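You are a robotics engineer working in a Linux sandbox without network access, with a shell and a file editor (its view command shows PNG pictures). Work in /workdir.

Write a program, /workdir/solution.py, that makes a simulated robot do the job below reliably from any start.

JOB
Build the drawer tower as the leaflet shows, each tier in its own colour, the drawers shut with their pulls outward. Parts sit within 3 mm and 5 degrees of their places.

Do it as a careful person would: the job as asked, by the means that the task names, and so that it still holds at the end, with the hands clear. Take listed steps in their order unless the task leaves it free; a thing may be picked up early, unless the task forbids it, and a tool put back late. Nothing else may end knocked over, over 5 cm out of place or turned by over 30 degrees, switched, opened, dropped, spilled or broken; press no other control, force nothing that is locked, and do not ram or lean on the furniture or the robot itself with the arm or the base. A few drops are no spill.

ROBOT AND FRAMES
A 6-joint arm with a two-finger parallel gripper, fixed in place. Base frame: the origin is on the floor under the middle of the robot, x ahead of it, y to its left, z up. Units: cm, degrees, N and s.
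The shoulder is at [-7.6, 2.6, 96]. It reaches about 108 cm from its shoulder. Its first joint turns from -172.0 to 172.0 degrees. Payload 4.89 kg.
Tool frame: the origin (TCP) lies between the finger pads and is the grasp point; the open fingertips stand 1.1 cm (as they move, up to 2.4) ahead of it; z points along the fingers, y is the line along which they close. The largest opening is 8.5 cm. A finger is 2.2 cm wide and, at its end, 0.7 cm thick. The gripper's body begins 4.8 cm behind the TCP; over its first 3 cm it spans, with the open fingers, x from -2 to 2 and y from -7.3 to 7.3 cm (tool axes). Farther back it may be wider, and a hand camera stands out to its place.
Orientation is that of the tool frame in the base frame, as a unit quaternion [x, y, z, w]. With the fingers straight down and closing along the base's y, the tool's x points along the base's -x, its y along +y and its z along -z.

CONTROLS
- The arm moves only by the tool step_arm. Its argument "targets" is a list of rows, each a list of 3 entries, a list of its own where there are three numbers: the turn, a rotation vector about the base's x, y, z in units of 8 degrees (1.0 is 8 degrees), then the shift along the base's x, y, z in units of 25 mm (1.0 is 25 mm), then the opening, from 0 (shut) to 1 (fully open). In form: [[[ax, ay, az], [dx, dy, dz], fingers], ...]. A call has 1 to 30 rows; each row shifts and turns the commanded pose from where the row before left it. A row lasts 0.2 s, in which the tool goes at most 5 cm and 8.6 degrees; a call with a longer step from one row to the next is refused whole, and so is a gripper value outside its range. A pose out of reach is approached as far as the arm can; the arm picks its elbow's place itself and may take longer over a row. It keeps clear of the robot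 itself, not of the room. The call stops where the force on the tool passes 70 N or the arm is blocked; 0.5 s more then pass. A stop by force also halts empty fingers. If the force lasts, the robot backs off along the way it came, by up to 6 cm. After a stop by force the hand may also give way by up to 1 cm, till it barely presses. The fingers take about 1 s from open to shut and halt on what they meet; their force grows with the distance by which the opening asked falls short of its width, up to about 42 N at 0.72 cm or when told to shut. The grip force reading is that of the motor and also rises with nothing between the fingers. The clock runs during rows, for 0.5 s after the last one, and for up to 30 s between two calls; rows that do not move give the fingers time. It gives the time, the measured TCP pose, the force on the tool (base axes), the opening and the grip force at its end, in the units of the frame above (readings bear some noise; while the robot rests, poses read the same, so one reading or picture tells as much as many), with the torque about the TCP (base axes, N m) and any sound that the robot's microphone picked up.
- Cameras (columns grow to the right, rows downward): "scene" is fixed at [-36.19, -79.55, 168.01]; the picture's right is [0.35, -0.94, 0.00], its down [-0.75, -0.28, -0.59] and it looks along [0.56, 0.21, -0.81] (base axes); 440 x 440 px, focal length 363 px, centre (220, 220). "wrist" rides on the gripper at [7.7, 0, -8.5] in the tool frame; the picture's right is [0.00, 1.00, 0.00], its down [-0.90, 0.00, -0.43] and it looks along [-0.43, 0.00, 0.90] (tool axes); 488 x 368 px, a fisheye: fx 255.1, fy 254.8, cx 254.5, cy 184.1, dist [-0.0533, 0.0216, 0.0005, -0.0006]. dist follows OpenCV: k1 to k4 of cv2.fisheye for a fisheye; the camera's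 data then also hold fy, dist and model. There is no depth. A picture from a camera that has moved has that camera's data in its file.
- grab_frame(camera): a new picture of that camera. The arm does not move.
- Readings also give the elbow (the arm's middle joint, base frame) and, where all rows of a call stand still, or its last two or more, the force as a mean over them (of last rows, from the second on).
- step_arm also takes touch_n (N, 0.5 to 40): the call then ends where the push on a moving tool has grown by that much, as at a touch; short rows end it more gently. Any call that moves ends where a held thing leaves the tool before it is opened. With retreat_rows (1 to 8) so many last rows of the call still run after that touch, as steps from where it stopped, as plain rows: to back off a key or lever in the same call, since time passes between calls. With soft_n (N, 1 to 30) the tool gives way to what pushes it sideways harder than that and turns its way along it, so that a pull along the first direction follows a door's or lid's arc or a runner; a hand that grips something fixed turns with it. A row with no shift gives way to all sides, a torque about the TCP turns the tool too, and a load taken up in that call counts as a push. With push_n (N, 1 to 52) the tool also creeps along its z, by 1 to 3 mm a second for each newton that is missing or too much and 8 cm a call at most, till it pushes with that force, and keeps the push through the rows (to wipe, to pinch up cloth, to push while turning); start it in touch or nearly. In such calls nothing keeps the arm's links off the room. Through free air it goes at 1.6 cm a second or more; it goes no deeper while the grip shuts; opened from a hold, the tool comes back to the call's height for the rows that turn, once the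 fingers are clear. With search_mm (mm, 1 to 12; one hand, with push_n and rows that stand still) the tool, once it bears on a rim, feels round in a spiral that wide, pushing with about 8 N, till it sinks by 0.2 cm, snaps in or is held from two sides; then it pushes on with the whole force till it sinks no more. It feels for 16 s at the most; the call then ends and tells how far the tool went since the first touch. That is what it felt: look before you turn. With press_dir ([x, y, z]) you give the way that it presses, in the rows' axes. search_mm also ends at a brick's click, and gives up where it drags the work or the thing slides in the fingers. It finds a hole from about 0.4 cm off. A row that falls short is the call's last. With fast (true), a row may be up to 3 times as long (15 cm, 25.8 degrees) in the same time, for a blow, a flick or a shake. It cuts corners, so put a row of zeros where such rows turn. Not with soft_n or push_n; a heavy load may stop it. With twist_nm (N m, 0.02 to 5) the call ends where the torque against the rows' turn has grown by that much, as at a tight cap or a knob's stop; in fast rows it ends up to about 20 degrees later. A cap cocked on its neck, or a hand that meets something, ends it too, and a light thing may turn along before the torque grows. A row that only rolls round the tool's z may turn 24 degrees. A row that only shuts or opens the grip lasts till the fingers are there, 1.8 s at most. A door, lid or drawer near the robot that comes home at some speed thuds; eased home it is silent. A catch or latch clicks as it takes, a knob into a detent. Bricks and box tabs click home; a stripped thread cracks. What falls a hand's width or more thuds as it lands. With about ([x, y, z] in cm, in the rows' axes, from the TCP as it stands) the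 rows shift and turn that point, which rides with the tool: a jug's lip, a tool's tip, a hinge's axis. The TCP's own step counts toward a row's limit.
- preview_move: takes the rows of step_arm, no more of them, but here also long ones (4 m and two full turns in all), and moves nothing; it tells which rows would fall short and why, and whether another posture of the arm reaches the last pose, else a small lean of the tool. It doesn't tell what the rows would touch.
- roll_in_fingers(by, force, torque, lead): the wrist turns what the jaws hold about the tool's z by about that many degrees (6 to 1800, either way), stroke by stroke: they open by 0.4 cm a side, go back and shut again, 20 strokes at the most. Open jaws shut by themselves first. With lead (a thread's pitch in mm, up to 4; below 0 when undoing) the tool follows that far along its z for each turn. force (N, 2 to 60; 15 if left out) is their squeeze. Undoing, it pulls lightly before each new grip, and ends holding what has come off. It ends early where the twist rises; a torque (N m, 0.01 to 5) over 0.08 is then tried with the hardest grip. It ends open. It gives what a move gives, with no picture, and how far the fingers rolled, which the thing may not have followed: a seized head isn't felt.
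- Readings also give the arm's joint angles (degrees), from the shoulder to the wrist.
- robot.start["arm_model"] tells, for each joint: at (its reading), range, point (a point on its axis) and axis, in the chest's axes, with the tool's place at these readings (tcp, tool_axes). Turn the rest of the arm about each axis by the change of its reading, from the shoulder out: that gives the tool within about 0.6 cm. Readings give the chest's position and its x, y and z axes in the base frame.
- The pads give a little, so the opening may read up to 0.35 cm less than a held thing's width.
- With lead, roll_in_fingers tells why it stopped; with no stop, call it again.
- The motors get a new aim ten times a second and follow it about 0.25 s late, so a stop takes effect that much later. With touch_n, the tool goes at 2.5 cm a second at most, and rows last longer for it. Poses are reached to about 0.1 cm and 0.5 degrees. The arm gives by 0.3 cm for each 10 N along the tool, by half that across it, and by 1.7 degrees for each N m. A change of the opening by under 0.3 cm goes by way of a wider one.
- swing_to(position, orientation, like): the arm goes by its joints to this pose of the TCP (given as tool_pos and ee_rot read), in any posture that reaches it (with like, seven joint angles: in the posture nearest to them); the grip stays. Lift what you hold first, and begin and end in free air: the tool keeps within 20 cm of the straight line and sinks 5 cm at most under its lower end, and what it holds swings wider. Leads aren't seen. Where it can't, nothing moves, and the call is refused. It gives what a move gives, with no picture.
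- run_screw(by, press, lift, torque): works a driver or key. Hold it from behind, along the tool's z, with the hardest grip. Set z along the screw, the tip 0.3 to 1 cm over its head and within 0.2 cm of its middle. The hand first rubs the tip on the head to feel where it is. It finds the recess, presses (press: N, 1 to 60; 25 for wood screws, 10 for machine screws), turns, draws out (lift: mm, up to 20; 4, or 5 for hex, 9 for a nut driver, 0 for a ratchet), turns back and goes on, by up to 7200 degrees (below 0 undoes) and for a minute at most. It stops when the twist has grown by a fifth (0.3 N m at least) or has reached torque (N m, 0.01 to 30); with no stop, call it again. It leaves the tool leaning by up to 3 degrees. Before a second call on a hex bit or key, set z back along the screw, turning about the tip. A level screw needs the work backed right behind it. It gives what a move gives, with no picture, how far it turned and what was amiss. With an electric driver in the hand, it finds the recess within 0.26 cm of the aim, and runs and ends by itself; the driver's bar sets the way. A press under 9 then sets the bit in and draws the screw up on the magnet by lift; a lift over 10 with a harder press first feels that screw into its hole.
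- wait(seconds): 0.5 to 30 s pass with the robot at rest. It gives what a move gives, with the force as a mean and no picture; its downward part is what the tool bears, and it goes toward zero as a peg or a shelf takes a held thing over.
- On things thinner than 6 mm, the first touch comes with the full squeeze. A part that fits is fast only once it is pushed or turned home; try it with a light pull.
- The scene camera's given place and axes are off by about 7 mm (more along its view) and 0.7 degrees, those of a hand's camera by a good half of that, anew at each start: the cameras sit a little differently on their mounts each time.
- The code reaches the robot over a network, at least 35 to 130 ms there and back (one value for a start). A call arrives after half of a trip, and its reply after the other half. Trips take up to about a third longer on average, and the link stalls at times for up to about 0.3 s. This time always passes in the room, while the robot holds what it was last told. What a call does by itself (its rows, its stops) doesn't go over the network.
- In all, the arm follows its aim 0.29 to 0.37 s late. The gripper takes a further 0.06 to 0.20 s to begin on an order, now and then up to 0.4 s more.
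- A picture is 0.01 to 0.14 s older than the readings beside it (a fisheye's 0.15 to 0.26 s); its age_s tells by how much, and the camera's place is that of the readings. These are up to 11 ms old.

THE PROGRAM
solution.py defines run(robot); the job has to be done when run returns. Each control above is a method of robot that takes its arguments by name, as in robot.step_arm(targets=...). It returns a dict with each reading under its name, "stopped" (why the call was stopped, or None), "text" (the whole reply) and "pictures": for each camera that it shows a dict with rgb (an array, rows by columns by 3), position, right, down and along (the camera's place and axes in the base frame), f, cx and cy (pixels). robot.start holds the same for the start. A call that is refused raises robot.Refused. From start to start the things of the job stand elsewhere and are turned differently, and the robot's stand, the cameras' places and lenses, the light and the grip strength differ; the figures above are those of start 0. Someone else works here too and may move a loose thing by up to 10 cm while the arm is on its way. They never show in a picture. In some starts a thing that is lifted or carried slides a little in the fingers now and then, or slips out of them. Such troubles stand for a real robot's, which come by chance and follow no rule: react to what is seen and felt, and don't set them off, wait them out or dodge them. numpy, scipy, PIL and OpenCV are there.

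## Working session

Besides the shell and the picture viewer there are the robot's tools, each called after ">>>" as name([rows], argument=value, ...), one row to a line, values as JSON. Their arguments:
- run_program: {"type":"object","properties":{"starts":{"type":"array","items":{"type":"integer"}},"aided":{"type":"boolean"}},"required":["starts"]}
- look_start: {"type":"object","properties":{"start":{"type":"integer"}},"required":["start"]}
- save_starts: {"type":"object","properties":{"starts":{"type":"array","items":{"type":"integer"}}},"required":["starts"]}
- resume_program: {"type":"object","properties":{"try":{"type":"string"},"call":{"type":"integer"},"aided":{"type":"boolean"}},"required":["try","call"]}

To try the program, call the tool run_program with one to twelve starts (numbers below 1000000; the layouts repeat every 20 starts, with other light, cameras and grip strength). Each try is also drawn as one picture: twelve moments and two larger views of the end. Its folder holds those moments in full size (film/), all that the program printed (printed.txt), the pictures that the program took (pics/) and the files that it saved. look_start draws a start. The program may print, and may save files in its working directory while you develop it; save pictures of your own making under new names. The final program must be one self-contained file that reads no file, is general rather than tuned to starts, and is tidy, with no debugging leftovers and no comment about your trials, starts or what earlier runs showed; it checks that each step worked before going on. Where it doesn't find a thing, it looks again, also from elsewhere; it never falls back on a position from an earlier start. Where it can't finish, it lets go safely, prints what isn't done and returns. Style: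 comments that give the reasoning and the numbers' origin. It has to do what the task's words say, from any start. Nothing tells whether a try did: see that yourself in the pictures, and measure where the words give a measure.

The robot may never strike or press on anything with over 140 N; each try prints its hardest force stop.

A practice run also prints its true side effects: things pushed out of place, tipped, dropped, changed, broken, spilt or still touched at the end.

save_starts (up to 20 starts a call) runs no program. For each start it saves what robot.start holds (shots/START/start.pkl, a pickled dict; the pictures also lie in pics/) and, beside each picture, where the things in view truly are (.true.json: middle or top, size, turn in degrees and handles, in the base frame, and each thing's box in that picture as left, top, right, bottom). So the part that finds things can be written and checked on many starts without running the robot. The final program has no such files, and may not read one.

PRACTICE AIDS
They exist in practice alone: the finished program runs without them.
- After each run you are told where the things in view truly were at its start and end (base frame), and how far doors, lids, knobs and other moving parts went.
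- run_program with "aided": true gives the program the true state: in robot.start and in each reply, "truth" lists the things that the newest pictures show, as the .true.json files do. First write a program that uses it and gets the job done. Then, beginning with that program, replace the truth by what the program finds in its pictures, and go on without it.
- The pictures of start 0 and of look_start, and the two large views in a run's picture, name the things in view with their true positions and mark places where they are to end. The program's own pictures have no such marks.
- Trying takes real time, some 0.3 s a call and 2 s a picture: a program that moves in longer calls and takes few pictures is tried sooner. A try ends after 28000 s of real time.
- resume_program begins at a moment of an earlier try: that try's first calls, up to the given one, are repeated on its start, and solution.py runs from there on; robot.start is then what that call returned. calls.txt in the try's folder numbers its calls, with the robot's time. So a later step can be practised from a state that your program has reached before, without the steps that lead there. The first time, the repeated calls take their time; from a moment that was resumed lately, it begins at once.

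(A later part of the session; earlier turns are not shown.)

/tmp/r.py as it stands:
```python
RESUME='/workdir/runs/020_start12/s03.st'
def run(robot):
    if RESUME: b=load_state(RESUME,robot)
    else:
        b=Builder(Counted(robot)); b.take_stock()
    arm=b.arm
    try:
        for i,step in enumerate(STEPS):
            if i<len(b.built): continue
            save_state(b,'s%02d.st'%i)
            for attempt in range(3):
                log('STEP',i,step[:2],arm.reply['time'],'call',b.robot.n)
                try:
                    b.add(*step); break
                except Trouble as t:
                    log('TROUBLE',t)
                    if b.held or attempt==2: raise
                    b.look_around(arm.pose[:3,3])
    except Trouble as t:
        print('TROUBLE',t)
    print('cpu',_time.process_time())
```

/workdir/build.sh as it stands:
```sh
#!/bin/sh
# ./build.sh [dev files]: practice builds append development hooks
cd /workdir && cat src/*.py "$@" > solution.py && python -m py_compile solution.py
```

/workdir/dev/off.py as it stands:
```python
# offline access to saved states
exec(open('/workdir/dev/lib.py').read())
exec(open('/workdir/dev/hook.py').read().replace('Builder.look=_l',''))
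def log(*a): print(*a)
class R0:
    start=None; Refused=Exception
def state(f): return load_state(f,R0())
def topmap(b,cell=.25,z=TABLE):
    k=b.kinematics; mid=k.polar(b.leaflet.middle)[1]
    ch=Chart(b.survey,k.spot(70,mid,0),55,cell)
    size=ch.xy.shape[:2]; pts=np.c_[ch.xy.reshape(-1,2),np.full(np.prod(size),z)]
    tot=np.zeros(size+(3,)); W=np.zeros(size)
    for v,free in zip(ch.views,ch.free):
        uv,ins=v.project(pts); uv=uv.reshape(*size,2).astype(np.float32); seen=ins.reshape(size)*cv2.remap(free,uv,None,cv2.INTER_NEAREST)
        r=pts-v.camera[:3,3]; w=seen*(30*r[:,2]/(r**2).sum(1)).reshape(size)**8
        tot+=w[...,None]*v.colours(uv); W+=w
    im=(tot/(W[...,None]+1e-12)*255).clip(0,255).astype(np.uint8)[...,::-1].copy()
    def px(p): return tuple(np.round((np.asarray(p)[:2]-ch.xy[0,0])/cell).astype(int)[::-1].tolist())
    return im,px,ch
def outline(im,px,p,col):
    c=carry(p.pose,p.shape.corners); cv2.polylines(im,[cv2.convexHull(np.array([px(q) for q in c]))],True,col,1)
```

```bash
cd /workdir; ls; ls runs | tail -20; wc -l src/*.py
```

```text
__pycache__
build.sh
dev
g.py
mont.py
old
pics
res.sh
runs
shots
solution.py
src
st
st2
start0
tab.py
v
026_start7
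026_start8
026_start9
027_start13
027_start14
027_start15
027_start16
027_start17
027_start18
027_start19
028_start0
028_start14
028_start3
029_start0
029_start14
029_start3
030_start0
030_start15
030_start18
030_start2
     4 src/05_log.py
   126 src/10_geometry.py
   156 src/20_shapes.py
   105 src/30_robot_model.py
   394 src/40_vision.py
   239 src/50_finding.py
   105 src/55_paths.py
   107 src/60_arm.py
    83 src/65_grips.py
   273 src/70_surveyor.py
   118 src/75_planner.py
   403 src/80_builder.py
    12 src/90_run.py
  2125 total
```

```bash
cd /workdir; cat src/80_builder.py src/90_run.py
```

```text
# ---------------------------------------------------------------------------
# Handling the parts.
# ---------------------------------------------------------------------------

class Builder(Planner):
    def pick(self, part, grip):
        arm = self.arm
        # A part that has been found at the same place again and again is there, even if it shows poorly from close by.
        expected, enough = part.pose, max(0.42, BORNE_OUT - 0.06 * len(self.failed))
        self.failed.append(grip)
        arm.set_fingers(max(grip.open, PEEP))
        self.go(self.hover_over(part, grip))
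        if not self.refit(part, [self.look()], enough) or abs(between(expected, part.pose)[5]) > 10:
            raise Trouble(f"the {part} does not stand as it was last seen")
        arm.set_fingers(grip.open)
        above = shift(z=-2.5) @ self.hover_over(part, grip)
        arm.line(above, rest=1)
        arm.settle(above, within=0.1)
        way = between(arm.pose, part.pose @ grip.taking)[2]
        if not arm.line(shift(z=way) @ arm.aim, stride=0.5, rest=1, touch_n=5):
            arm.line(shift(z=5) @ arm.aim)
            raise Trouble(f"the fingers met something on their way down to the {part}")
        self.close_on(part, grip)
        self.failed.clear()
        self.loose.remove(part)
        self.vacated.append(part.at(part.pose))
        if part.kind not in RACKED:
            self.measure_held(resting=True)
        arm.line(shift(z=LIFT[part.kind]) @ arm.aim, stride=1.0, rest=2)
        log("  lifted", arm.gap, arm.force, arm.reply["time"])
        self.measure_held()

    def close_on(self, part, grip, tipped=True):
        """The fingers centre the part and square it to themselves; in their own plane it stays as it was."""
        arm = self.arm
        off = untwist(inverse(arm.pose) @ part.pose @ (grip.taking if tipped else grip.tool))
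        arm.set_fingers(0)
        arm.follow([], 2)
        log("  gripped", arm.gap, arm.reply["finger_force"], arm.force, off)
        if abs(arm.gap - grip.width) > min(0.4, grip.width / 2):
            arm.set_fingers(grip.open)
            raise Trouble(f"the fingers did not close on the {part}")
        self.in_hand = self.as_taken = twist(off * (1, 0, 1, 0, 1, 0)) @ inverse(grip.tool)
        self.held, self.grip, arm.holding = part, grip, grip.width

    def release(self):
        arm, part = self.arm, self.held
        part.pose = arm.pose @ self.in_hand
        self.held = None
        arm.set_fingers(self.grip.width + LET_GO)
        arm.follow([], 1)
        return part

    def rise_from(self, part):
        """Straight up out of the part, to where it can be seen between the fingers."""
        arm = self.arm
        rise = between(arm.pose, self.hover_over(part, self.grip))[2] + 1
        arm.line(shift(z=min(rise, HEADROOM)) @ arm.aim, stride=1.0)
        arm.set_fingers(WIDEST if self.paths.room(arm.pose, WIDEST, self.things()) > 0.8 else arm.opening)
        arm.follow([], 1)
        return self.look()

    def lower(self, depth, force):
        """Down by up to this much. True if the push has grown by `force` before that."""
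        return not self.arm.line(shift(z=-depth) @ self.arm.aim, stride=0.2 if depth < 2.5 else 0.35, touch_n=force)

    def set_down(self, goal):
        """Put the held part on the table or a tray, by feel."""
        self.go(shift(z=3) @ goal @ inverse(self.in_hand))
        self.measure_held()
        self.arm.line(shift(z=TRAY + 0.7) @ goal @ inverse(self.in_hand), stride=0.5, touch_n=4)
        self.lower(TRAY + 1.5, 2.5)
        part = self.release()
        part.pose = levelled(part.at(shift(*part.pose[:3, 3]) @ turn(z=yaw_of(part.pose))))
        self.loose.append(part)
        if not self.refit(part, [self.rise_from(part)]):
            raise Trouble(f"the {part} does not stand where it was put")

    # --- From above ---

    def vantages(self, over, parts):
        """A held plate hides what is under it. These poses beside `over` leave most of the parts in view."""
        points = np.vstack([carry(part.pose, part.shape.points[::3]) for part in parts])

        def worth(tool):
            seen = self.held_view.imagined_from(tool).visible(points, [self.held.at(tool @ self.in_hand)])
            return seen.mean() - length(between(over, tool)) / 100
        return sorted((shift(x, y, 1) @ over for x, y in itertools.product(range(-12, 13, 3), repeat=2)), key=worth)[:-12:-1]

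    def sight(self, place):
        """Bring the held part near its place and measure both in one picture, so that the camera's errors cancel."""
        kind = self.held.kind
        # A side would come within 1 mm of the back wall, so it keeps outboard while it is below its top.
        outboard = shift(0.6 * np.sign(place[0, 3]) if kind == "side" else 0)
        over = shift(z=LEAD_IN[kind] + 1.5) @ self.datum(kind, place) @ outboard @ place @ inverse(self.in_hand)
        hovers = self.vantages(over, self.tier_at(place)[1:]) if kind in ("deck", "top") else []
        self.go(next((hover for hover in hovers if self.way_to(hover)), over))
        goal = self.datum(kind, place, [self.measure_held()]) @ place
        if hovers:
            self.arm.line(shift(z=LEAD_IN[kind] + 3) @ goal @ inverse(self.in_hand), stride=2.0, rest=2)
            self.measure_held()
        return goal

    def square_up(self, goal):
        """Stand a side that has slid on its tabs, just beside their slots, and grip it anew."""
        arm, part, beside = self.arm, self.held, goal @ shift(0, 0.7, LEAD_IN["side"])
        arm.line(shift(z=0.7) @ beside @ inverse(self.in_hand), stride=0.3, rest=1, touch_n=3)
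        if self.lower(1.8, 2.5):
            standing = untwist(inverse(beside) @ arm.pose @ self.in_hand)
            log("  stood", standing)
            part.pose = beside @ shift(y=standing[1])
            arm.set_fingers(self.grip.width + 0.5)      # so little that it cannot fall over
            arm.line(part.pose @ self.grip.tool, stride=0.3, rest=2, touch_n=4)
            self.close_on(part, self.grip, tipped=False)
        arm.line(shift(z=0.6) @ arm.aim, stride=0.5, rest=2)
        self.measure_held()
        if self.slid:       # a slide that is only imagined would make it seem home when it stands on its tabs
            self.in_hand = self.as_taken

    def feel_in(self, goal):
        """Lower the held part to this pose. If it meets something on the way, raise it again and say False."""
        arm, kind, home = self.arm, self.held.kind, goal @ inverse(self.in_hand)
        # The wide drawer comes down 7 mm ahead of the back wall, and is slid back just above the floor.
        back = 0.7 * goal[:3, 1] * (kind == "wide drawer")
        ready = shift(*-back) @ shift(z=LEAD_IN[kind] + 0.3) @ home

        def height():
            return -between(arm.pose, home)[2]

        target = ready
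        for _ in range(3 * arm.line(ready, stride=0.5, rest=1, touch_n=4)):
            arm.settle(target)
            if not back.any():
                self.lower(height() + 0.8, 4)
            elif not self.lower(height() - 0.6, 2):
                arm.line(shift(*back) @ arm.aim, stride=0.15, rest=1, touch_n=2)
                self.lower(1.2, 3)
            log("  seat", untwist(inverse(goal) @ arm.pose @ self.in_hand), arm.gap)
            if height() < LEAD_IN[kind] / 2:
                return True
            # The joints lag unevenly as they start, so it may have strayed. It now barely presses and can be slid over.
            target = shift(z=between(ready, arm.pose)[2] + 0.03) @ ready
            if length(between(arm.pose, target)[:2]) < 0.06:
                break
        arm.line(shift(z=max(0, between(arm.pose, ready)[2]) + 0.7) @ arm.aim, stride=0.5, rest=2)
        self.measure_held()
        return False

    def insert(self, approach):
        """Put the held part into the pose that `approach` brings it over, and let go. The tabs' chamfers
        catch an error of 1.5 mm, so where it does not go in, places that far around are tried."""
        for radius, angles in ((0.15, (90, 270, 0, 180)), (0.2, (45, 225, 135, 315)), (0.32, range(0, 360, 45))):
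            goal = approach()
            asides = [radius * turn(z=angle)[:2, 0] for angle in angles]
            if self.held.kind == "wide drawer":     # only its width is tight
                asides = [aside for aside in asides if abs(aside[0]) > 0.1]
            for count, aside in enumerate([(0, 0), (0, 0), *asides]):
                if self.held.kind == "side" and (count == 2 or self.slid):
                    self.square_up(goal)
                if self.feel_in(goal @ shift(*aside)):
                    part = self.release()
                    part.pose = goal
                    return part
        raise Trouble(f"the {self.held} does not go in")

    def seat(self, place):
        part = self.insert(lambda: self.sight(place))
        part.place = place
        self.built.append(part)
        self.check_built(part, [self.rise_from(part)])

    def lay_down(self, goal):
        def approach():
            self.go(shift(z=LEAD_IN[self.held.kind] + 1.5) @ goal @ inverse(self.in_hand))
            self.measure_held()
            return goal

        if self.held.kind not in RACKED:
            return self.set_down(goal)
        self.loose.append(self.insert(approach))
        self.rise_from(self.loose[-1])

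    # --- From the front ---

    def thread(self, goal, outward, out):
        """Push the held drawer on till it stands `out` or catches on the tower's front; returns how far it stands out.

        Its back passes the sides' front edges at 9.45 cm and the start of the deck's middle rib at 8.8 cm.
        Between these it can be eased outward, away from the rib, without catching on the side.
        """
        arm, way, left = self.arm, goal[:3, 1], 10.3
        for _ in range(8):
            early = left > 8.55
            arm.line(shift(*way * (left - (8.3 if early else out))) @ arm.aim, stride=0.15 if early else 0.4, touch_n=2.5)
            left = -untwist(inverse(goal) @ arm.pose @ self.in_hand)[1]
            log("  slid", untwist(inverse(goal) @ arm.pose @ self.in_hand), arm.force)
            if not BALANCED < left < 9.15:
                break
            if left > 8.55:
                arm.line(shift(*outward * 0.09 - way * 0.25) @ arm.aim, stride=0.15, rest=1)
                left += 0.25
        return left

    def slide_in(self, place):
        """Put the held drawer most of the way into its opening, let go, and push it shut."""
        arm = self.arm
        out = self.left_out(self.grip, self.tower @ place, self.things()) or 3.8
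        # Right before the tower the hand hides it, so it is measured from farther off.
        goal = self.datum("small drawer", place, self.face_tower(place[2, 3] + 2)) @ place
        way, outward = goal[:3, 1], goal[:3, 0] * np.sign(place[0, 3])
        self.go(goal @ shift(0, -11, 0.25) @ inverse(self.in_hand))
        # It has about 1 mm to spare on each side, and 2 mm above and below when it is 0.24 cm up.
        for inward, up in ((0.05, 0.27), (0.17, 0.38), (0.05, 0.45), (0.1, 0.12), (-0.08, 0.3), (0.28, 0.3), (0.1, 0.6)):
            self.measure_held()
            ready = shift(*outward * -inward) @ goal @ shift(0, -10.3, up) @ inverse(self.in_hand)
            arm.line(ready, stride=0.5, rest=1)
            arm.settle(ready, upright=0.06)
            left = self.thread(goal, outward, out)
            if left < BALANCED:
                break
            arm.line(shift(*way * (left - 11)) @ arm.aim, stride=0.5, rest=2)
        else:
            raise Trouble(f"the {self.held} catches on the tower")
        arm.line(shift(z=-0.15) @ arm.aim)
        part = self.release()
        part.pose, part.place = goal @ shift(y=-left), place
        self.built.append(part)
        arm.line(shift(*way * -4.5) @ arm.aim, stride=1.0)
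        self.shut(part)
        self.check_built(part, self.face_tower(place[2, 3] + 2))

    def shut(self, drawer):
        """Push on the drawer's pull with the shut fingers until it is home."""
        arm, goal, way = self.arm, self.tower @ drawer.place, self.tower[:3, 1]
        out = -untwist(inverse(goal) @ drawer.pose)[1]
        # The front edge of the fingertips passes 0.4 cm under the pull, which ends 5.97 cm from the middle.
        home = goal @ shift(0, -5.97 + 0.1, 1.88) @ pointing(90, 20) @ shift(1.1, 0, -tip_ahead(0))
        before = shift(*way * -(out + 1.2)) @ home
        if length(between(arm.pose, before)[:3]) > 7:
            self.go(shift(*way * -3) @ before)
        arm.set_fingers(0)
        arm.line(before, stride=1.5, rest=1)
        arm.line(shift(*way * -0.6) @ home, stride=0.4, rest=1, touch_n=3)
        arm.line(shift(*way * (between(arm.pose, home)[:3] @ way)) @ arm.aim, stride=0.1, rest=1, touch_n=2)
        short = between(arm.pose, home)[:3] @ way
        log("  pushed", (arm.stopped or "")[:30], round(short, 2), arm.force)
        drawer.pose = goal @ shift(y=-max(0, short))
        arm.line(shift(*way * -3) @ arm.aim, stride=1.0)

    # --- Checking ---

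    def measure_error(self, part, views):
        """How far a built part is off its place (shift and turn), or None if it is not seen there."""
        goal, others = self.datum(part.kind, part.place, views) @ part.place, self.things(part)
        trial = part.at(part.pose)
        fit([trial], views, others, trial.pose, (0.3, 0.3, 0.1, 1, 1, 2), (0.3, 0.6, 0, 0, 0, 1.5))
        error, score = untwist(inverse(goal) @ trial.pose), support([trial], views, others)
        log("  check", views[0].id, part, round(score, 2), error)
        if score > 0.45 and "drawer" in part.kind:
            part.pose = goal @ twist(error * (1, 1, 0, 0, 0, 1))
        return error if score > 0.45 else None

    def check_built(self, part, views):
        """A part that two looks do not show in its place counts as loose again. Drawers may still stand out."""
        for second in (False, True):
            error = self.measure_error(part, self.face_tower(part.place[2, 3] + 2, 25) + views if second else views)
            if error is not None and (np.abs(error) < (0.3, 5 if "drawer" in part.kind else 0.3, 0.3, 4, 4, 4)).all():
                return
        self.built.remove(part)
        if error is not None:
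            part.pose = self.datum(part.kind, part.place) @ part.place @ twist(error)
            self.loose.append(part)
        raise Trouble(f"the {part} is not in its place")

    def inspect(self):
        """Work on the tower may have jarred a drawer, so see that all are shut."""
        for tier in range(3):
            drawers = [part for part in self.built if "drawer" in part.kind and abs(part.place[2, 3] - floor_of(tier)) < 1]
            for attempt in range(4):
                views = self.face_tower(floor_of(tier) + 2, (0, 25, -25, 0)[attempt])
                errors = [self.measure_error(part, views) for part in drawers]
                # Drawers are pushed to 1 mm, and within 3 mm they count as shut.
                ajar = [part for part, error in zip(drawers, errors) if error is None or error[1] < -0.17]
                if not ajar:
                    break
                for part in ajar:
                    self.shut(part)
            else:
                raise Trouble(f"the {ajar[0]} is not seen to be shut")

    # --- The steps ---

    def site_base(self, base):
        for site in self.tower_sites(base):
            plan = self.plan([base], site, self.can_lower)
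            if plan:
                self.pick(*plan[:2])
                self.set_down(site)
                self.loose.remove(base)
                base.place = STEPS[0][2]
                self.built.append(base)
                return
        raise Trouble("there is no free place for the base")

    def restage(self, parts, goal):
        """No grip serves both ends, so first stand the part in the open, turned to suit."""
        for spot in self.resting_places(parts[0]):
            if self.plan([parts[0].at(spot)], goal, self.can_build, but=parts[:1]):
                plan = self.plan(parts, spot, self.can_lower)
                if plan:
                    self.pick(*plan[:2])
                    return self.lay_down(plan[2])
        raise Trouble(f"the {parts[0]} cannot be reached")

    def add(self, kind, colour, place):
        parts = [part for part in self.loose if (part.kind, part.colour) == (kind, colour)]
        if not parts:
            raise Trouble(f"no {colour} {kind} was found")
        if kind == "base":
            return self.site_base(parts[0])
        goal = self.datum(kind, place) @ place
        plan = self.plan(parts, goal, self.can_build)
        if plan is None:
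            return self.restage(parts, goal)
        part, grip, way = plan
        log("plan", part, round(grip.cost, 1), self.kinematics.joints(part.pose @ grip.taking), self.kinematics.joints(way @ grip.tool))
        self.pick(part, grip)
        (self.slide_in if kind == "small drawer" else self.seat)(place @ inverse(goal) @ way)

    # --- When something has gone wrong ---

    def put_aside(self):
        """Put the held part back into its rack, or down in the open, so that it can be taken anew."""
        for spot in self.resting_places(self.held):
            way = self.way_round(self.held, self.grip, spot, self.can_lower, self.things())
            if way is not None:
                return self.lay_down(way)
        raise Trouble(f"there is nowhere to put the {self.held}")

    def recover(self):
        """Empty the hand and find out anew how things stand."""
        arm, spot = self.arm, self.arm.pose[:3, 3]
        if not arm.holding:
            self.held = None
        if self.paths.room(arm.pose, arm.gap, self.things(), self.load(), arm.joints) < 1:
            arm.line(shift(z=4) @ arm.pose, stride=0.5, touch_n=8)
        if self.held:
            self.put_aside()
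        if len(self.built) > 1:
            place = STEPS[min(len(self.built), len(STEPS) - 1)][2]
            views = self.face_tower(place[2, 3], 25) + self.face_tower(place[2, 3], -25)
            self.measure_built(self.tier_at(place), self.built, views)
        if len(self.built) == 1:    # someone may have moved the bare base
            base = self.built[0]
            if not self.refit(base, self.look_at(base.middle, 26, [0, 30, -30])):
                self.vacated.append(self.built.pop())
                self.look_around(base.middle)
        self.look_around(spot)
        self.search()

    def persist(self, action, mend):
        """Carry out the action; after trouble, mend things and try again."""
        for attempt in range(TRIES):
            try:
                if attempt:
                    mend()
                return action()
            except (Trouble, self.robot.Refused) as trouble:
                print(f"Trouble: {trouble}.")
                log("TROUBLE", trouble, "call", self.robot.n, self.arm.reply["time"])
                note(self, "t%02d%d.st" % (len(self.built), attempt))
        raise Trouble(f"{TRIES} tries in a row failed")

    def build(self):
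        if not self.surveyed:
            self.persist(self.take_stock, lambda: None)
        for _ in range(3 * len(STEPS)):     # a part may have to be stood aside first
            if len(self.built) == len(STEPS):
                note(self, "s18.st")
                return self.persist(self.inspect, lambda: None)
            log("STEP", len(self.built), STEPS[len(self.built)][:2], self.arm.reply["time"], "call", self.robot.n)
            note(self, "s%02d.st" % len(self.built))
            self.persist(lambda: self.add(*STEPS[len(self.built)]), self.recover)
        raise Trouble("the work does not get on")

    def withdraw(self):
        """Lay down what is still held, and take the hand away."""
        arm = self.arm
        if arm.holding:
            spot = next(self.resting_places(self.held), None)
            if spot is not None:
                self.go(shift(*(spot - arm.pose @ self.in_hand)[:2, 3]) @ arm.pose)
            self.lower(arm.pose[2, 3] - TABLE, 3)
            self.release()
            arm.line(shift(z=8) @ arm.aim, stride=1.0)
        self.held = None
        if self.leaflet:
            self.go(shift(*self.kinematics.spot(48, self.ahead, 108)) @ pointing(self.ahead))


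TRIES = 7


def run(robot):
    builder = Builder(robot)
    try:
        builder.build()
        print("The tower is built and its drawers are shut.")
    except Trouble as trouble:
        undone = [f"{colour} {kind}" for kind, colour, _ in STEPS[len(builder.built):]]
        print(f"Stopped: {trouble}. Not done: {', '.join(undone) or 'shutting the drawers'}.")
    try:
        builder.withdraw()
    except (Trouble, robot.Refused) as trouble:
        print(f"The hand could not be taken away: {trouble}.")
```

```bash
cd /workdir; cat src/70_surveyor.py src/75_planner.py
```

```text
# ---------------------------------------------------------------------------
# Getting about and keeping track of the parts.
# ---------------------------------------------------------------------------

class Surveyor:
    def __init__(self, robot):
        self.robot, self.arm = robot, Arm(robot)
        self.kinematics, self.paths = self.arm.kinematics, Paths(self.arm.kinematics)
        self.leaflet, self.loose, self.built = None, [], []
        self.held = self.grip = self.held_view = None
        self.in_hand = self.as_taken = None     # the held part's pose in the tool frame, now and at first
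        self.usual = 1.0        # how well its edges showed when it was taken
        self.slid = False       # the held part has moved in the fingers
        self.vacated = []       # where parts stood before
        self.failed = []        # the grips that have come to nothing in the present step
        self.survey, self.surveyed, self.sweeps = [], [], 0

    def things(self, *but):
        return [part for part in [self.leaflet, *self.loose, *self.built] if part is not None and part not in but]

    @property
    def tower(self):
        return self.built[0].pose @ shift(z=-FEET)

    @property
    def ahead(self):
        """The bearing of the leaflet; the kit is laid out to both sides of it."""
        return self.kinematics.polar(self.leaflet.middle)[1]

    def load(self):
        return None if self.held is None else carry_balls(self.in_hand, self.held.shape.balls)

    def way_to(self, goal):
        return self.paths.route(self.arm.pose, self.arm.joints, goal, self.arm.gap, self.things(), self.load())

    def go(self, goal, legs=None):
        arm = self.arm
        legs = legs or self.way_to(goal)
        if legs is None:
            raise Trouble("there is no clear way for the arm")
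        if length(between(arm.aim, arm.pose)[:3]) > 0.6:
            arm.aim = arm.pose
        # Down among the parts, one may stand where it is not known, so the last stretch is felt for.
        guarded = len(legs) > 1 and self.paths.lowest(goal, arm.gap, self.load()) < self.paths.CRUISE
        arm.along(legs[:-1] if guarded else legs, rest=0 if guarded else 2)
        if guarded and not arm.line(goal, 0.5, rest=1, touch_n=8):
            raise Trouble("the hand met something on its way")

    def look(self):
        if self.held is not None:
            self.held.pose = self.arm.pose @ self.in_hand
        return self.arm.look()

    def look_at(self, spot, distance, turns, lean=0):
        """A picture of the spot, from the first of these headings (from straight out) that can be had."""
        bearing = self.kinematics.polar(spot)[1]
        for more, heading in itertools.product((0, 15, -15, 30, -30, 45), turns):
            # The picture is clear of the fingers round a ray that is 11 degrees off the tool's z.
            camera = shift(*spot) @ pointing(bearing + heading, lean + more) @ turn(y=-11) @ shift(z=-distance)
            goal = camera @ turn(y=11) @ shift(-7.7, 0, 8.5)
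            if self.paths.room(goal, self.arm.gap if self.held else WIDEST, self.things(), self.load()) > 1.5:
                legs = self.way_to(goal)
                if legs:
                    self.go(goal, legs)
                    if not self.held and self.arm.opening < WIDEST:
                        self.arm.set_fingers(WIDEST)
                    return [self.look()]
        return []

    def face_tower(self, height, aside=0):
        """A picture of the tower's front at this height."""
        spot = carry(self.tower, [0, -3, height])
        heading = wrap(yaw_of(self.tower) + 90 - self.kinematics.polar(spot)[1]) + aside
        views = self.look_at(spot, 31 if self.held else 26, [heading, 0.5 * heading, 0], 30)
        if not views:
            raise Trouble("the tower's front cannot be looked at")
        return views

    # --- Finding ---

    def sweep(self):
        """Pictures along two arcs round the hub, each time from other places."""
        views, stagger = [], (0, 7, -5)[self.sweeps % 3]
        self.sweeps += 1
        for radius, height, lean, bearings in ((52, 103, 0, (30, 8, -14, -36)), (74, 97, 12, (-36, -14, 8, 30))):
            for bearing in np.add(bearings, self.ahead + stagger):
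                # The first joint may not get that far, and the tower may stand in the way.
                for up, less in itertools.product((0, 6), (0, 4, 8, 12)):
                    goal = shift(*self.kinematics.spot(radius, bearing + less, height + up)) @ pointing(bearing, lean)
                    legs = self.way_to(goal) if self.paths.room(goal, WIDEST, self.things(), self.load()) > 2 else None
                    if legs:
                        self.go(goal, legs)
                        views.append(self.look())
                        break
        return views

    def whole_chart(self, views, cell):
        return Chart(views, [self.kinematics.spot(r, self.ahead + b, 0) for r in (35, 110) for b in range(-55, 50, 5)], 2, cell)

    def missing(self, kind, colour, count):
        return count - sum((part.kind, part.colour) == (kind, colour) for part in [*self.things(), self.held] if part)

    def lacking(self):
        return [(kind, colour) for kind, colour, count in KIT if self.missing(kind, colour, count)]

    def rack_slots(self, kind):
        """The slots in which such parts stand or stood, and the next ones."""
        known = [part.pose for part in self.loose + self.vacated if part.kind == kind and in_rack(part)]
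        slots = []
        for step, pose in itertools.product((0, 1, -1, 2, -2), known):
            slot = pose @ shift(step * RACKED[kind])
            if all(length((slot - other)[:3, 3]) > 1.5 for other in slots):
                slots.append(slot)
        return slots

    def find_missing(self, chart, kit=KIT):
        for kind, colour, count in kit:
            while self.missing(kind, colour, count):
                # Racked parts hide each other and look like a tray's rim, so the first one found gives the rack.
                poses = (kind in RACKED and self.rack_slots(kind)) or likely_places(kind, colour, chart)
                found = confirm(kind, colour, 1 if kind in RACKED else self.missing(kind, colour, count),
                                poses, chart.views, self.things())
                self.loose += found
                if not found or kind not in RACKED:
                    break

    def calibrate_camera(self, views):
        """Seeing the same parts from all sides shows how the camera really sits on the hand."""
        target = min(self.loose, key=lambda part: abs(self.kinematics.polar(part.middle)[0] - 60))
        close = [view for distance, heading, lean in ((22, 0, 15), (27, -110, 0), (20, -60, -10), (20, 60, -10), (27, 110, 0))
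                 for view in self.look_at(target.middle, distance, [heading, 0.7 * heading], lean)]
        for _ in range(3):
            for view in close:
                align(view, self.loose)
            calibrate(self.loose, views + close, (4, 3, 2), 2)
        # The camera's height shows least well. But most of these parts lie on a tray, which ties it down.
        rise = TABLE + TRAY - np.median([underside(part) for part in self.loose if part.kind != "base"])
        self.arm.mount[:3, 3] += rise * views[0].given[2, :3]
        for part in self.loose:
            part.pose = levelled(part.at(shift(z=rise) @ part.pose))
        calibrate(self.loose, views + close, (4, 3, 2, 2), 1e-3)
        # With the camera well placed, these views score 0.8 and more.
        if len(close) < 3 or min(support(self.loose, [view], []) for view in close) < 0.7:
            raise Trouble("the hand camera's pictures do not agree with each other")
        self.arm.agree_with_camera(views + close)
        log("mount", untwist(self.arm.mount), rise, self.arm.offset)
        return close

    def review(self, views):
        """Forget the loose parts that these fresh views should show but do not; returns them."""
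        gone = []
        for part in self.loose:
            showing = [view for view in views if shown(part, view, self.things(part)) > 0.6
                       and length(part.middle - view.camera[:3, 3]) < 40]
            if showing and not self.refit(part, nearest_views(part, showing, 2)):
                gone.append(part)
        self.loose = [part for part in self.loose if part not in gone]
        self.vacated += gone
        return gone

    def look_around(self, spot):
        """Take stock anew near this spot; a part may have been moved by up to 10 cm."""
        spot = np.r_[spot[:2], TABLE + 2]
        views = [view for turns in ([-50, -25], [0], [50, 25]) for view in self.look_at(spot, 31, turns)]
        self.review(views)
        self.find_missing(Chart(views, spot, 22, 0.3))
        log("around", spot, len(views), "lacking", self.lacking())
        return views

    def search(self):
        """Look for the missing parts: along the racks from near by, then over the whole table."""
        for kind in RACKED:
            slots = self.rack_slots(kind)
            if slots and any(lacked == kind for lacked, _ in self.lacking()):
                self.look_around(max((slot[:3, 3] for slot in slots[:6]), key=self.kinematics.polar))
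        if self.lacking():
            views = self.sweep()
            self.review(views)
            self.find_missing(self.whole_chart(views, 0.35))
        log("search: lacking", self.lacking())

    def find_leaflet(self):
        """If the arm hides the leaflet from the scene camera, it turns aside."""
        hub, begin = shift(*self.kinematics.hub), self.arm.pose
        for angle in (0, 30, -15):
            if angle:
                self.arm.line(hub @ turn(z=angle) @ inverse(hub) @ begin, rest=2)
            self.leaflet = find_leaflet([self.arm.overview()], self.kinematics.hub)
            if self.leaflet:
                return
        raise Trouble("the leaflet was not found")

    def take_stock(self):
        if self.leaflet is None:
            self.find_leaflet()
        self.arm.unfold(self.ahead)
        views, self.loose = self.sweep(), []
        for _ in range(2):      # the first parts found already show most of the camera's error
            if set(self.lacking()) & {entry[:2] for entry in KIT[:5]}:
                self.find_missing(self.whole_chart(views, 0.5), KIT[:5])
                calibrate(self.loose, views, (6, 5, 4, 3, 2), 2)
        if len(self.loose) < 3:
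            raise Trouble("too few of the large parts were found to check the camera by")
        close = self.calibrate_camera(views)
        for part in self.review(close):
            close += self.look_around(part.middle)
        self.survey = views + close
        self.find_missing(self.whole_chart(self.survey, 0.35))
        self.search()
        self.surveyed = [part.at(part.pose) for part in self.things()]

    # --- Measuring ---

    def refit(self, part, views, enough=BORNE_OUT):
        """Measure a resting part anew. False if it is no longer there."""
        trial, others = part.at(part.pose), self.things(part)
        fit([trial], views, others, resting_frame(trial), (0.5, 0.5, 0.02, 1e-3, 1e-3, 3), (0.6, 0.6, 0, 0, 0, 3))
        trial.facing = part.facing
        face_about(trial, views, others)
        score = judge(trial, views, others)
        log("  refit", views[-1].id, part, round(score, 2), round(trial.facing, 1), between(part.pose, trial.pose))
        if score > enough:
            part.pose, part.facing = trial.pose, trial.facing
        return score > enough

    def measure_held(self, resting=False):
        """Take a picture and see how the part lies in the fingers; returns the picture."""
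        view, part, tool, others = self.look(), self.held, self.arm.pose, self.things()
        pads = tool @ shift(z=tip_ahead(self.grip.width) - 1)
        if part.kind in RACKED:
            part.pose = tool @ self.as_taken
            self.slid = track_edgewise(part, view, grip_frame(part, pads))
        elif resting:       # not lifted yet, so it is still level
            fit([part], [view], others, grip_frame(part, pads), (0.15, 0.1, 0.05, 0.3, 0.15, 0.5), (0.3, 0.15, 0, 0, 0, 0), (3, 2, 2))
            log("  taken", view.id, part, untwist(inverse(self.in_hand) @ inverse(tool) @ part.pose))
        else:
            track_held(part, view, others, grip_frame(part, pads), self.usual)
        score = support([part], [view], others)
        if score < 0.3:
            raise Trouble(f"the {part} is not seen in the fingers")
        self.in_hand, self.held_view, self.usual = inverse(tool) @ part.pose, view, score if resting else self.usual
        return view

    def measure_built(self, parts, riders, views):
        """Fit built parts as one; the riders, which include them, are moved along."""
        held = [self.held] if self.held else []
        move(riders, np.eye(4), untwist(nudge_of(riders, views, self.things(*riders) + held)))
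        others = self.things(*parts) + held
        trials = steady_fit(parts, views, others)
        score = support(trials, views, others)
        log("  track", views[0].id, parts[0], round(score, 2), untwist(inverse(parts[0].pose) @ trials[0].pose)[[0, 1, 5]])
        if score < 0.45:
            raise Trouble(f"the {parts[0]} is not seen where it was built")
        move(riders, np.eye(4), untwist(trials[0].pose @ inverse(parts[0].pose)))

    def tier_at(self, place):
        """The plates and sides round this place. Only they count, as each joint has a little play."""
        floor = self.tower[2, 3] + FEET + (place[2, 3] - 0.5) // TIER * TIER
        return [part for part in self.built
                if part.kind in ("base", "deck", "top", "side") and -0.3 < part.pose[2, 3] - floor < TIER + 0.3]

    def datum(self, kind, place, views=None):
        """The tower's frame as the parts show it on which this one is seated."""
        if views:
            self.measure_built(self.tier_at(place), self.built, views)
        if kind != "divider":
            return self.tower
        inside = [part for part in self.built if part.kind in ("wide drawer", "divider")]
        if views:
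            self.measure_built(inside, inside, views)
        return inside[0].pose @ inverse(WIDE_PLACE)


# ---------------------------------------------------------------------------
# Choosing grips and places.
# ---------------------------------------------------------------------------

class Planner(Surveyor):
    def free_line(self, pose, way, gap, things, margin=0.15):
        """Is there room for the hand at the pose and on the straight way from it?"""
        return all(self.paths.room(shift(*way * share) @ pose, gap, things, enough=margin) >= margin
                   for share in np.linspace(0, 1, int(length(way) / 1.2) + 2))

    def hover_over(self, part, grip):
        """The pose from which the part is looked at last: the fingertips are 3.5 cm above it."""
        grasp = part.pose @ grip.taking
        top = carry(part.pose, part.shape.corners)[:, 2].max()
        return shift(z=top + 3.5 - carry(grasp, [0, 0, tip_ahead(grip.width)])[2]) @ grasp

    def can_take(self, part, grip, things):
        grasp = part.pose @ grip.taking
        if self.kinematics.joints(grasp) is None:
            return False
        hover = self.hover_over(part, grip)
        return (self.paths.room(hover, max(grip.open, PEEP), things) > 1.0
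                and self.free_line(grasp, hover[:3, 3] - grasp[:3, 3], grip.open, things, margin=0.3)
                and self.paths.room(grasp, grip.open, [part]) > 0.1)

    def can_lower(self, part, grip, goal, things):
        return self.free_line(goal @ grip.tool, np.array([0, 0, HEADROOM]), grip.width + LET_GO, things)

    def left_out(self, grip, goal, things):
        """How far a drawer must still stand out when the hand lets go; None if it would tip out then."""
        for out in (2.8, 3.3, 3.8):
            if self.free_line(goal @ shift(y=-out) @ grip.tool, -8 * goal[:3, 1], grip.width + LET_GO, things, 0.3):
                return out
        return None

    def can_build(self, part, grip, goal, things):
        if part.kind == "small drawer":     # held across its front end, with the camera looking at the tower
            return (grip.width > 5 and grip.tool[1, 0] < 0 and grip.tool[1, 3] < -2
                    and self.left_out(grip, goal, things) is not None)
        return self.can_lower(part, grip, goal, things)

    def way_round(self, part, grip, goal, can_put, things):
        """The goal, or one alike, at which the part can be put with this grip; None if there is none."""
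        ways = [way for way in (goal @ turn(z=yaw) for yaw in ALIKE.get(part.kind, [0]))
                if self.kinematics.joints(way @ grip.tool) is not None and can_put(part, grip, way, things)]
        # The wrist nearest to its middle has the camera on the robot's side.
        return min(ways, key=lambda way: abs(self.kinematics.joints(way @ grip.tool)[5]), default=None)

    def plan(self, parts, goal, can_put, but=(), also=()):
        """The best of the parts, a grip that serves both to take it and to put it at the goal, and that goal."""
        options = [(grip.cost + 1.5 * self.failed.count(grip) + self.kinematics.polar(part.middle)[0] / 100, part, grip)
                   for part in parts for grip in grips_for(part.kind)]
        for _, part, grip in sorted(options, key=lambda option: option[0]):
            if self.kinematics.joints(part.pose @ grip.taking) is not None:
                things = [*self.things(part, *but), *also]
                way = self.way_round(part, grip, goal, can_put, things)
                if way is not None and self.can_take(part, grip, things):
                    return part, grip, way
        return None

    def open_places(self, part, cost_of, widest=180):
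        """Poses in which the part would stand on a bare surface, clear of everything, cheapest first.

        They face the robot to within `widest` degrees. About 63 cm off the hub, the arm has most choice.
        """
        others = self.things(part)
        depth = bare_spots(self.survey, self.kinematics.spot(65, self.ahead, 0), 50, self.surveyed, [*self.vacated, part])
        radius, bearing, askew = (axis.ravel() for axis in np.meshgrid(
            np.arange(48, 86, 1.5), self.ahead + np.arange(-42, 42, 1.2), np.arange(-widest, widest + 1, 15)))
        low, high = part.shape.low, part.shape.high
        outline = (np.linspace(low[0], high[0], 8)[:, None] + 1j * np.linspace(low[1], high[1], 6)).ravel()
        middles = complex(*self.kinematics.hub[:2]) + radius * np.exp(1j * np.radians(bearing))
        yaws = bearing - 90 + askew
        points = middles[:, None] + outline * np.exp(1j * np.radians(yaws))[:, None]
        margin = depth(np.dstack([points.real, points.imag])).min(1)
        costs = (cost_of(np.c_[middles.real, middles.imag]) + np.abs(radius - 63) / 4 + np.abs(askew) / 12
                 - 1.5 * np.minimum(margin, 3))
        left = margin > 0.4
        while left.any():
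            best = np.where(left, costs, np.inf).argmin()
            pose = shift(middles[best].real, middles[best].imag, TABLE) @ turn(z=yaws[best])
            balls = carry_balls(pose, part.shape.balls)
            left[best] = False
            if clearance(balls, others) > 1.5 and clearance(balls, [self.leaflet], 10) >= 10:
                log("place", left.sum(), round(costs[best], 1), radius[best], round(bearing[best]), askew[best], round(margin[best], 1))
                yield shift(z=TABLE - underside(part.at(pose))) @ pose
                left &= (np.abs(middles - middles[best]) > 2.5) | (np.abs(askew - askew[best]) > 15)

    def resting_places(self, part):
        """Places to stand a part aside: where it or its like stood, or in the open but not near the tower."""
        former = [old.pose for old in self.vacated[::-1] if old.kind == part.kind and tilt_of(old.pose) < 3
                  and (in_rack(old) or part.kind not in RACKED) and not any(clash(old, thing, 0) for thing in self.things(part))]
        if part.kind in RACKED:
            return iter(former)

        def cost_of(spots):
            apart = np.minimum(25, np.linalg.norm(spots - self.tower[:2, 3], axis=1)) if self.built else 0
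            return np.linalg.norm(spots - part.middle[:2], axis=1) / 12 - apart / 2
        return itertools.chain(former[:1], itertools.islice(self.open_places(part, cost_of), 60))

    def tower_sites(self, base):
        """Places for the base: facing the robot, near where it lies and far from the parts that come last."""
        late = np.array([part.middle[:2] for part in self.loose if part.kind in ("small drawer", "cup")]).reshape(-1, 2)
        sides = sorted((part for part in self.loose if (part.kind, part.colour) == STEPS[1][:2]),
                       key=lambda part: self.kinematics.polar(part.middle))

        def cost_of(spots):
            return (np.maximum(0, 22 - np.linalg.norm(spots[:, None] - late, axis=2)).sum(1) / 4
                    + np.maximum(0, np.linalg.norm(spots - base.middle[:2], axis=1) - 15) / 2)

        sites = list(itertools.islice(self.open_places(base, cost_of, 30), 40))
        # The first sides stand at the rack's far end, where few grips reach. Those grips must serve here too.
        yield from (site for site in sites if all(
            self.plan([side], site @ shift(z=-FEET) @ place, self.can_build, [base, *sides[:i]], [base.at(site)])
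            for i, side in enumerate(sides) for _, _, place in STEPS[1:3]))
        yield from sites
```

```bash
cd /workdir; ./build.sh dev/hook.py; cat dev/hook.py; cat dev/sum.py; cat res.sh; python -c "import solution"
```

```text
import pickle, os, time as _time
np.set_printoptions(precision=2,suppress=True,linewidth=170)
_look=Builder.look; _n=[0]
def _l(self):
    v=_look(self); _n[0]+=1
    pickle.dump((v.lens,v.tool,self.arm.gap,self.arm.mount.copy(),[(p.kind,p.colour,p.pose) for p in self.things()+([self.held] if self.held else [])],self.robot.__dict__.get('truth'),self.held is not None and (self.grip.width,self.grip.tool)),open('v%03d.pk'%_n[0],'wb')); v.id=_n[0]
    return v
Builder.look=_l
class Counted:
    def __init__(s,r,n=0): s.r=r; s.n=n; s.start=r.start; s.Refused=r.Refused
    def __getattr__(s,k):
        f=getattr(s.r,k)
        def g(**a):
            s.n+=1; r=f(**a)
            if k=='grab_frame': s.truth=r.get('truth')
            return r
        return g
class _P(pickle.Pickler):
    def persistent_id(s,o):
        if isinstance(o,Counted): return 'robot'
        if isinstance(o,Shape): return [k for k,v in SHAPES.items() if v is o][0]
        if isinstance(o,type) and o.__name__ in globals() and globals()[o.__name__] is o: return 'class '+o.__name__
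        if isinstance(o,np.ndarray) and o.dtype==np.float32 and o.ndim==3: return 'image'
def save_state(b,name):
    _P(open(name,'wb')).dump((b,_n[0],b.robot.n))
def load_state(name,robot):
    r=Counted(robot)
    class U(pickle.Unpickler):
        def persistent_load(s,k):
            return r if k=='robot' else None if k=='image' else globals()[k[6:]] if k.startswith('class ') else SHAPES[k]
    b,_n[0],r.n=U(open(name,'rb')).load()
    for v in b.survey: v.image=View(v.lens,v.mount).image
    b.failed=[]
    b.__dict__.pop('views',None); b.__dict__.setdefault('sweeps',1); b.__dict__.setdefault('slid',False); b.__dict__.setdefault('grip',None); b.__dict__.setdefault('failed',[]); b.__dict__.setdefault('as_taken',b.in_hand)
    return b
def note(b,name): save_state(b,name)
RESUME=None
_run=run
def run(robot):
    global Builder
    if RESUME:
        b=load_state(RESUME,robot); real=Builder
        def once(r):
            global Builder
            Builder=real
            if os.path.basename(RESUME)[0]=='t':
                try: b.recover()
                except Trouble as t: print('recover:',t); log('TROUBLE in recover',t)
            return b
        Builder=once; _run(b.robot)
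    else: _run(Counted(robot))
# one line per start: what happened at each step
import sys,re,glob
for a in sys.argv[1:]:
  for d in sorted(glob.glob('/workdir/runs/%s*'%a)):
    out=d.split('/')[-1]+':'
    for l in open(d+'/log.txt'):
        w=l.split(); n=re.findall(r'-?\d+\.?\d*(?:e-?\d+)?',l)
        if not w: continue
        if w[0]=='STEP': out+=' |%s'%w[1]
        elif w[0]=='seat': out+=' S%.1f'%float(n[2])
        elif w[0]=='slid': out+=' D%.1f'%-float(n[1]) if abs(float(n[1])+8.3)>.2 else ''
        elif w[0]=='nudge': out+=' NUDGE'
        elif 'MOVED' in l: out+=' m'
        elif w[0]=='stood': out+=' sq'
        elif w[0] in('LOST','SOUND'): out+=' '+w[0]
        elif w[0]=='TROUBLE': out+=' T(%s)'%' '.join(w[1:-3])[:60]
    print(out)
#!/bin/sh
# ./res.sh RUN_startN STATE(s05|t050) [dev file]: build for resuming; prints the call number
cd /workdir; d=runs/$1
sed "s#^RESUME=None#RESUME='/workdir/$d/$2.st'#" dev/hook.py > /tmp/r.py; ./build.sh /tmp/r.py $3
python - <<X
exec(open('/workdir/dev/off.py').read()); print('$d call',state('$d/$2.st').robot.n)
X
```

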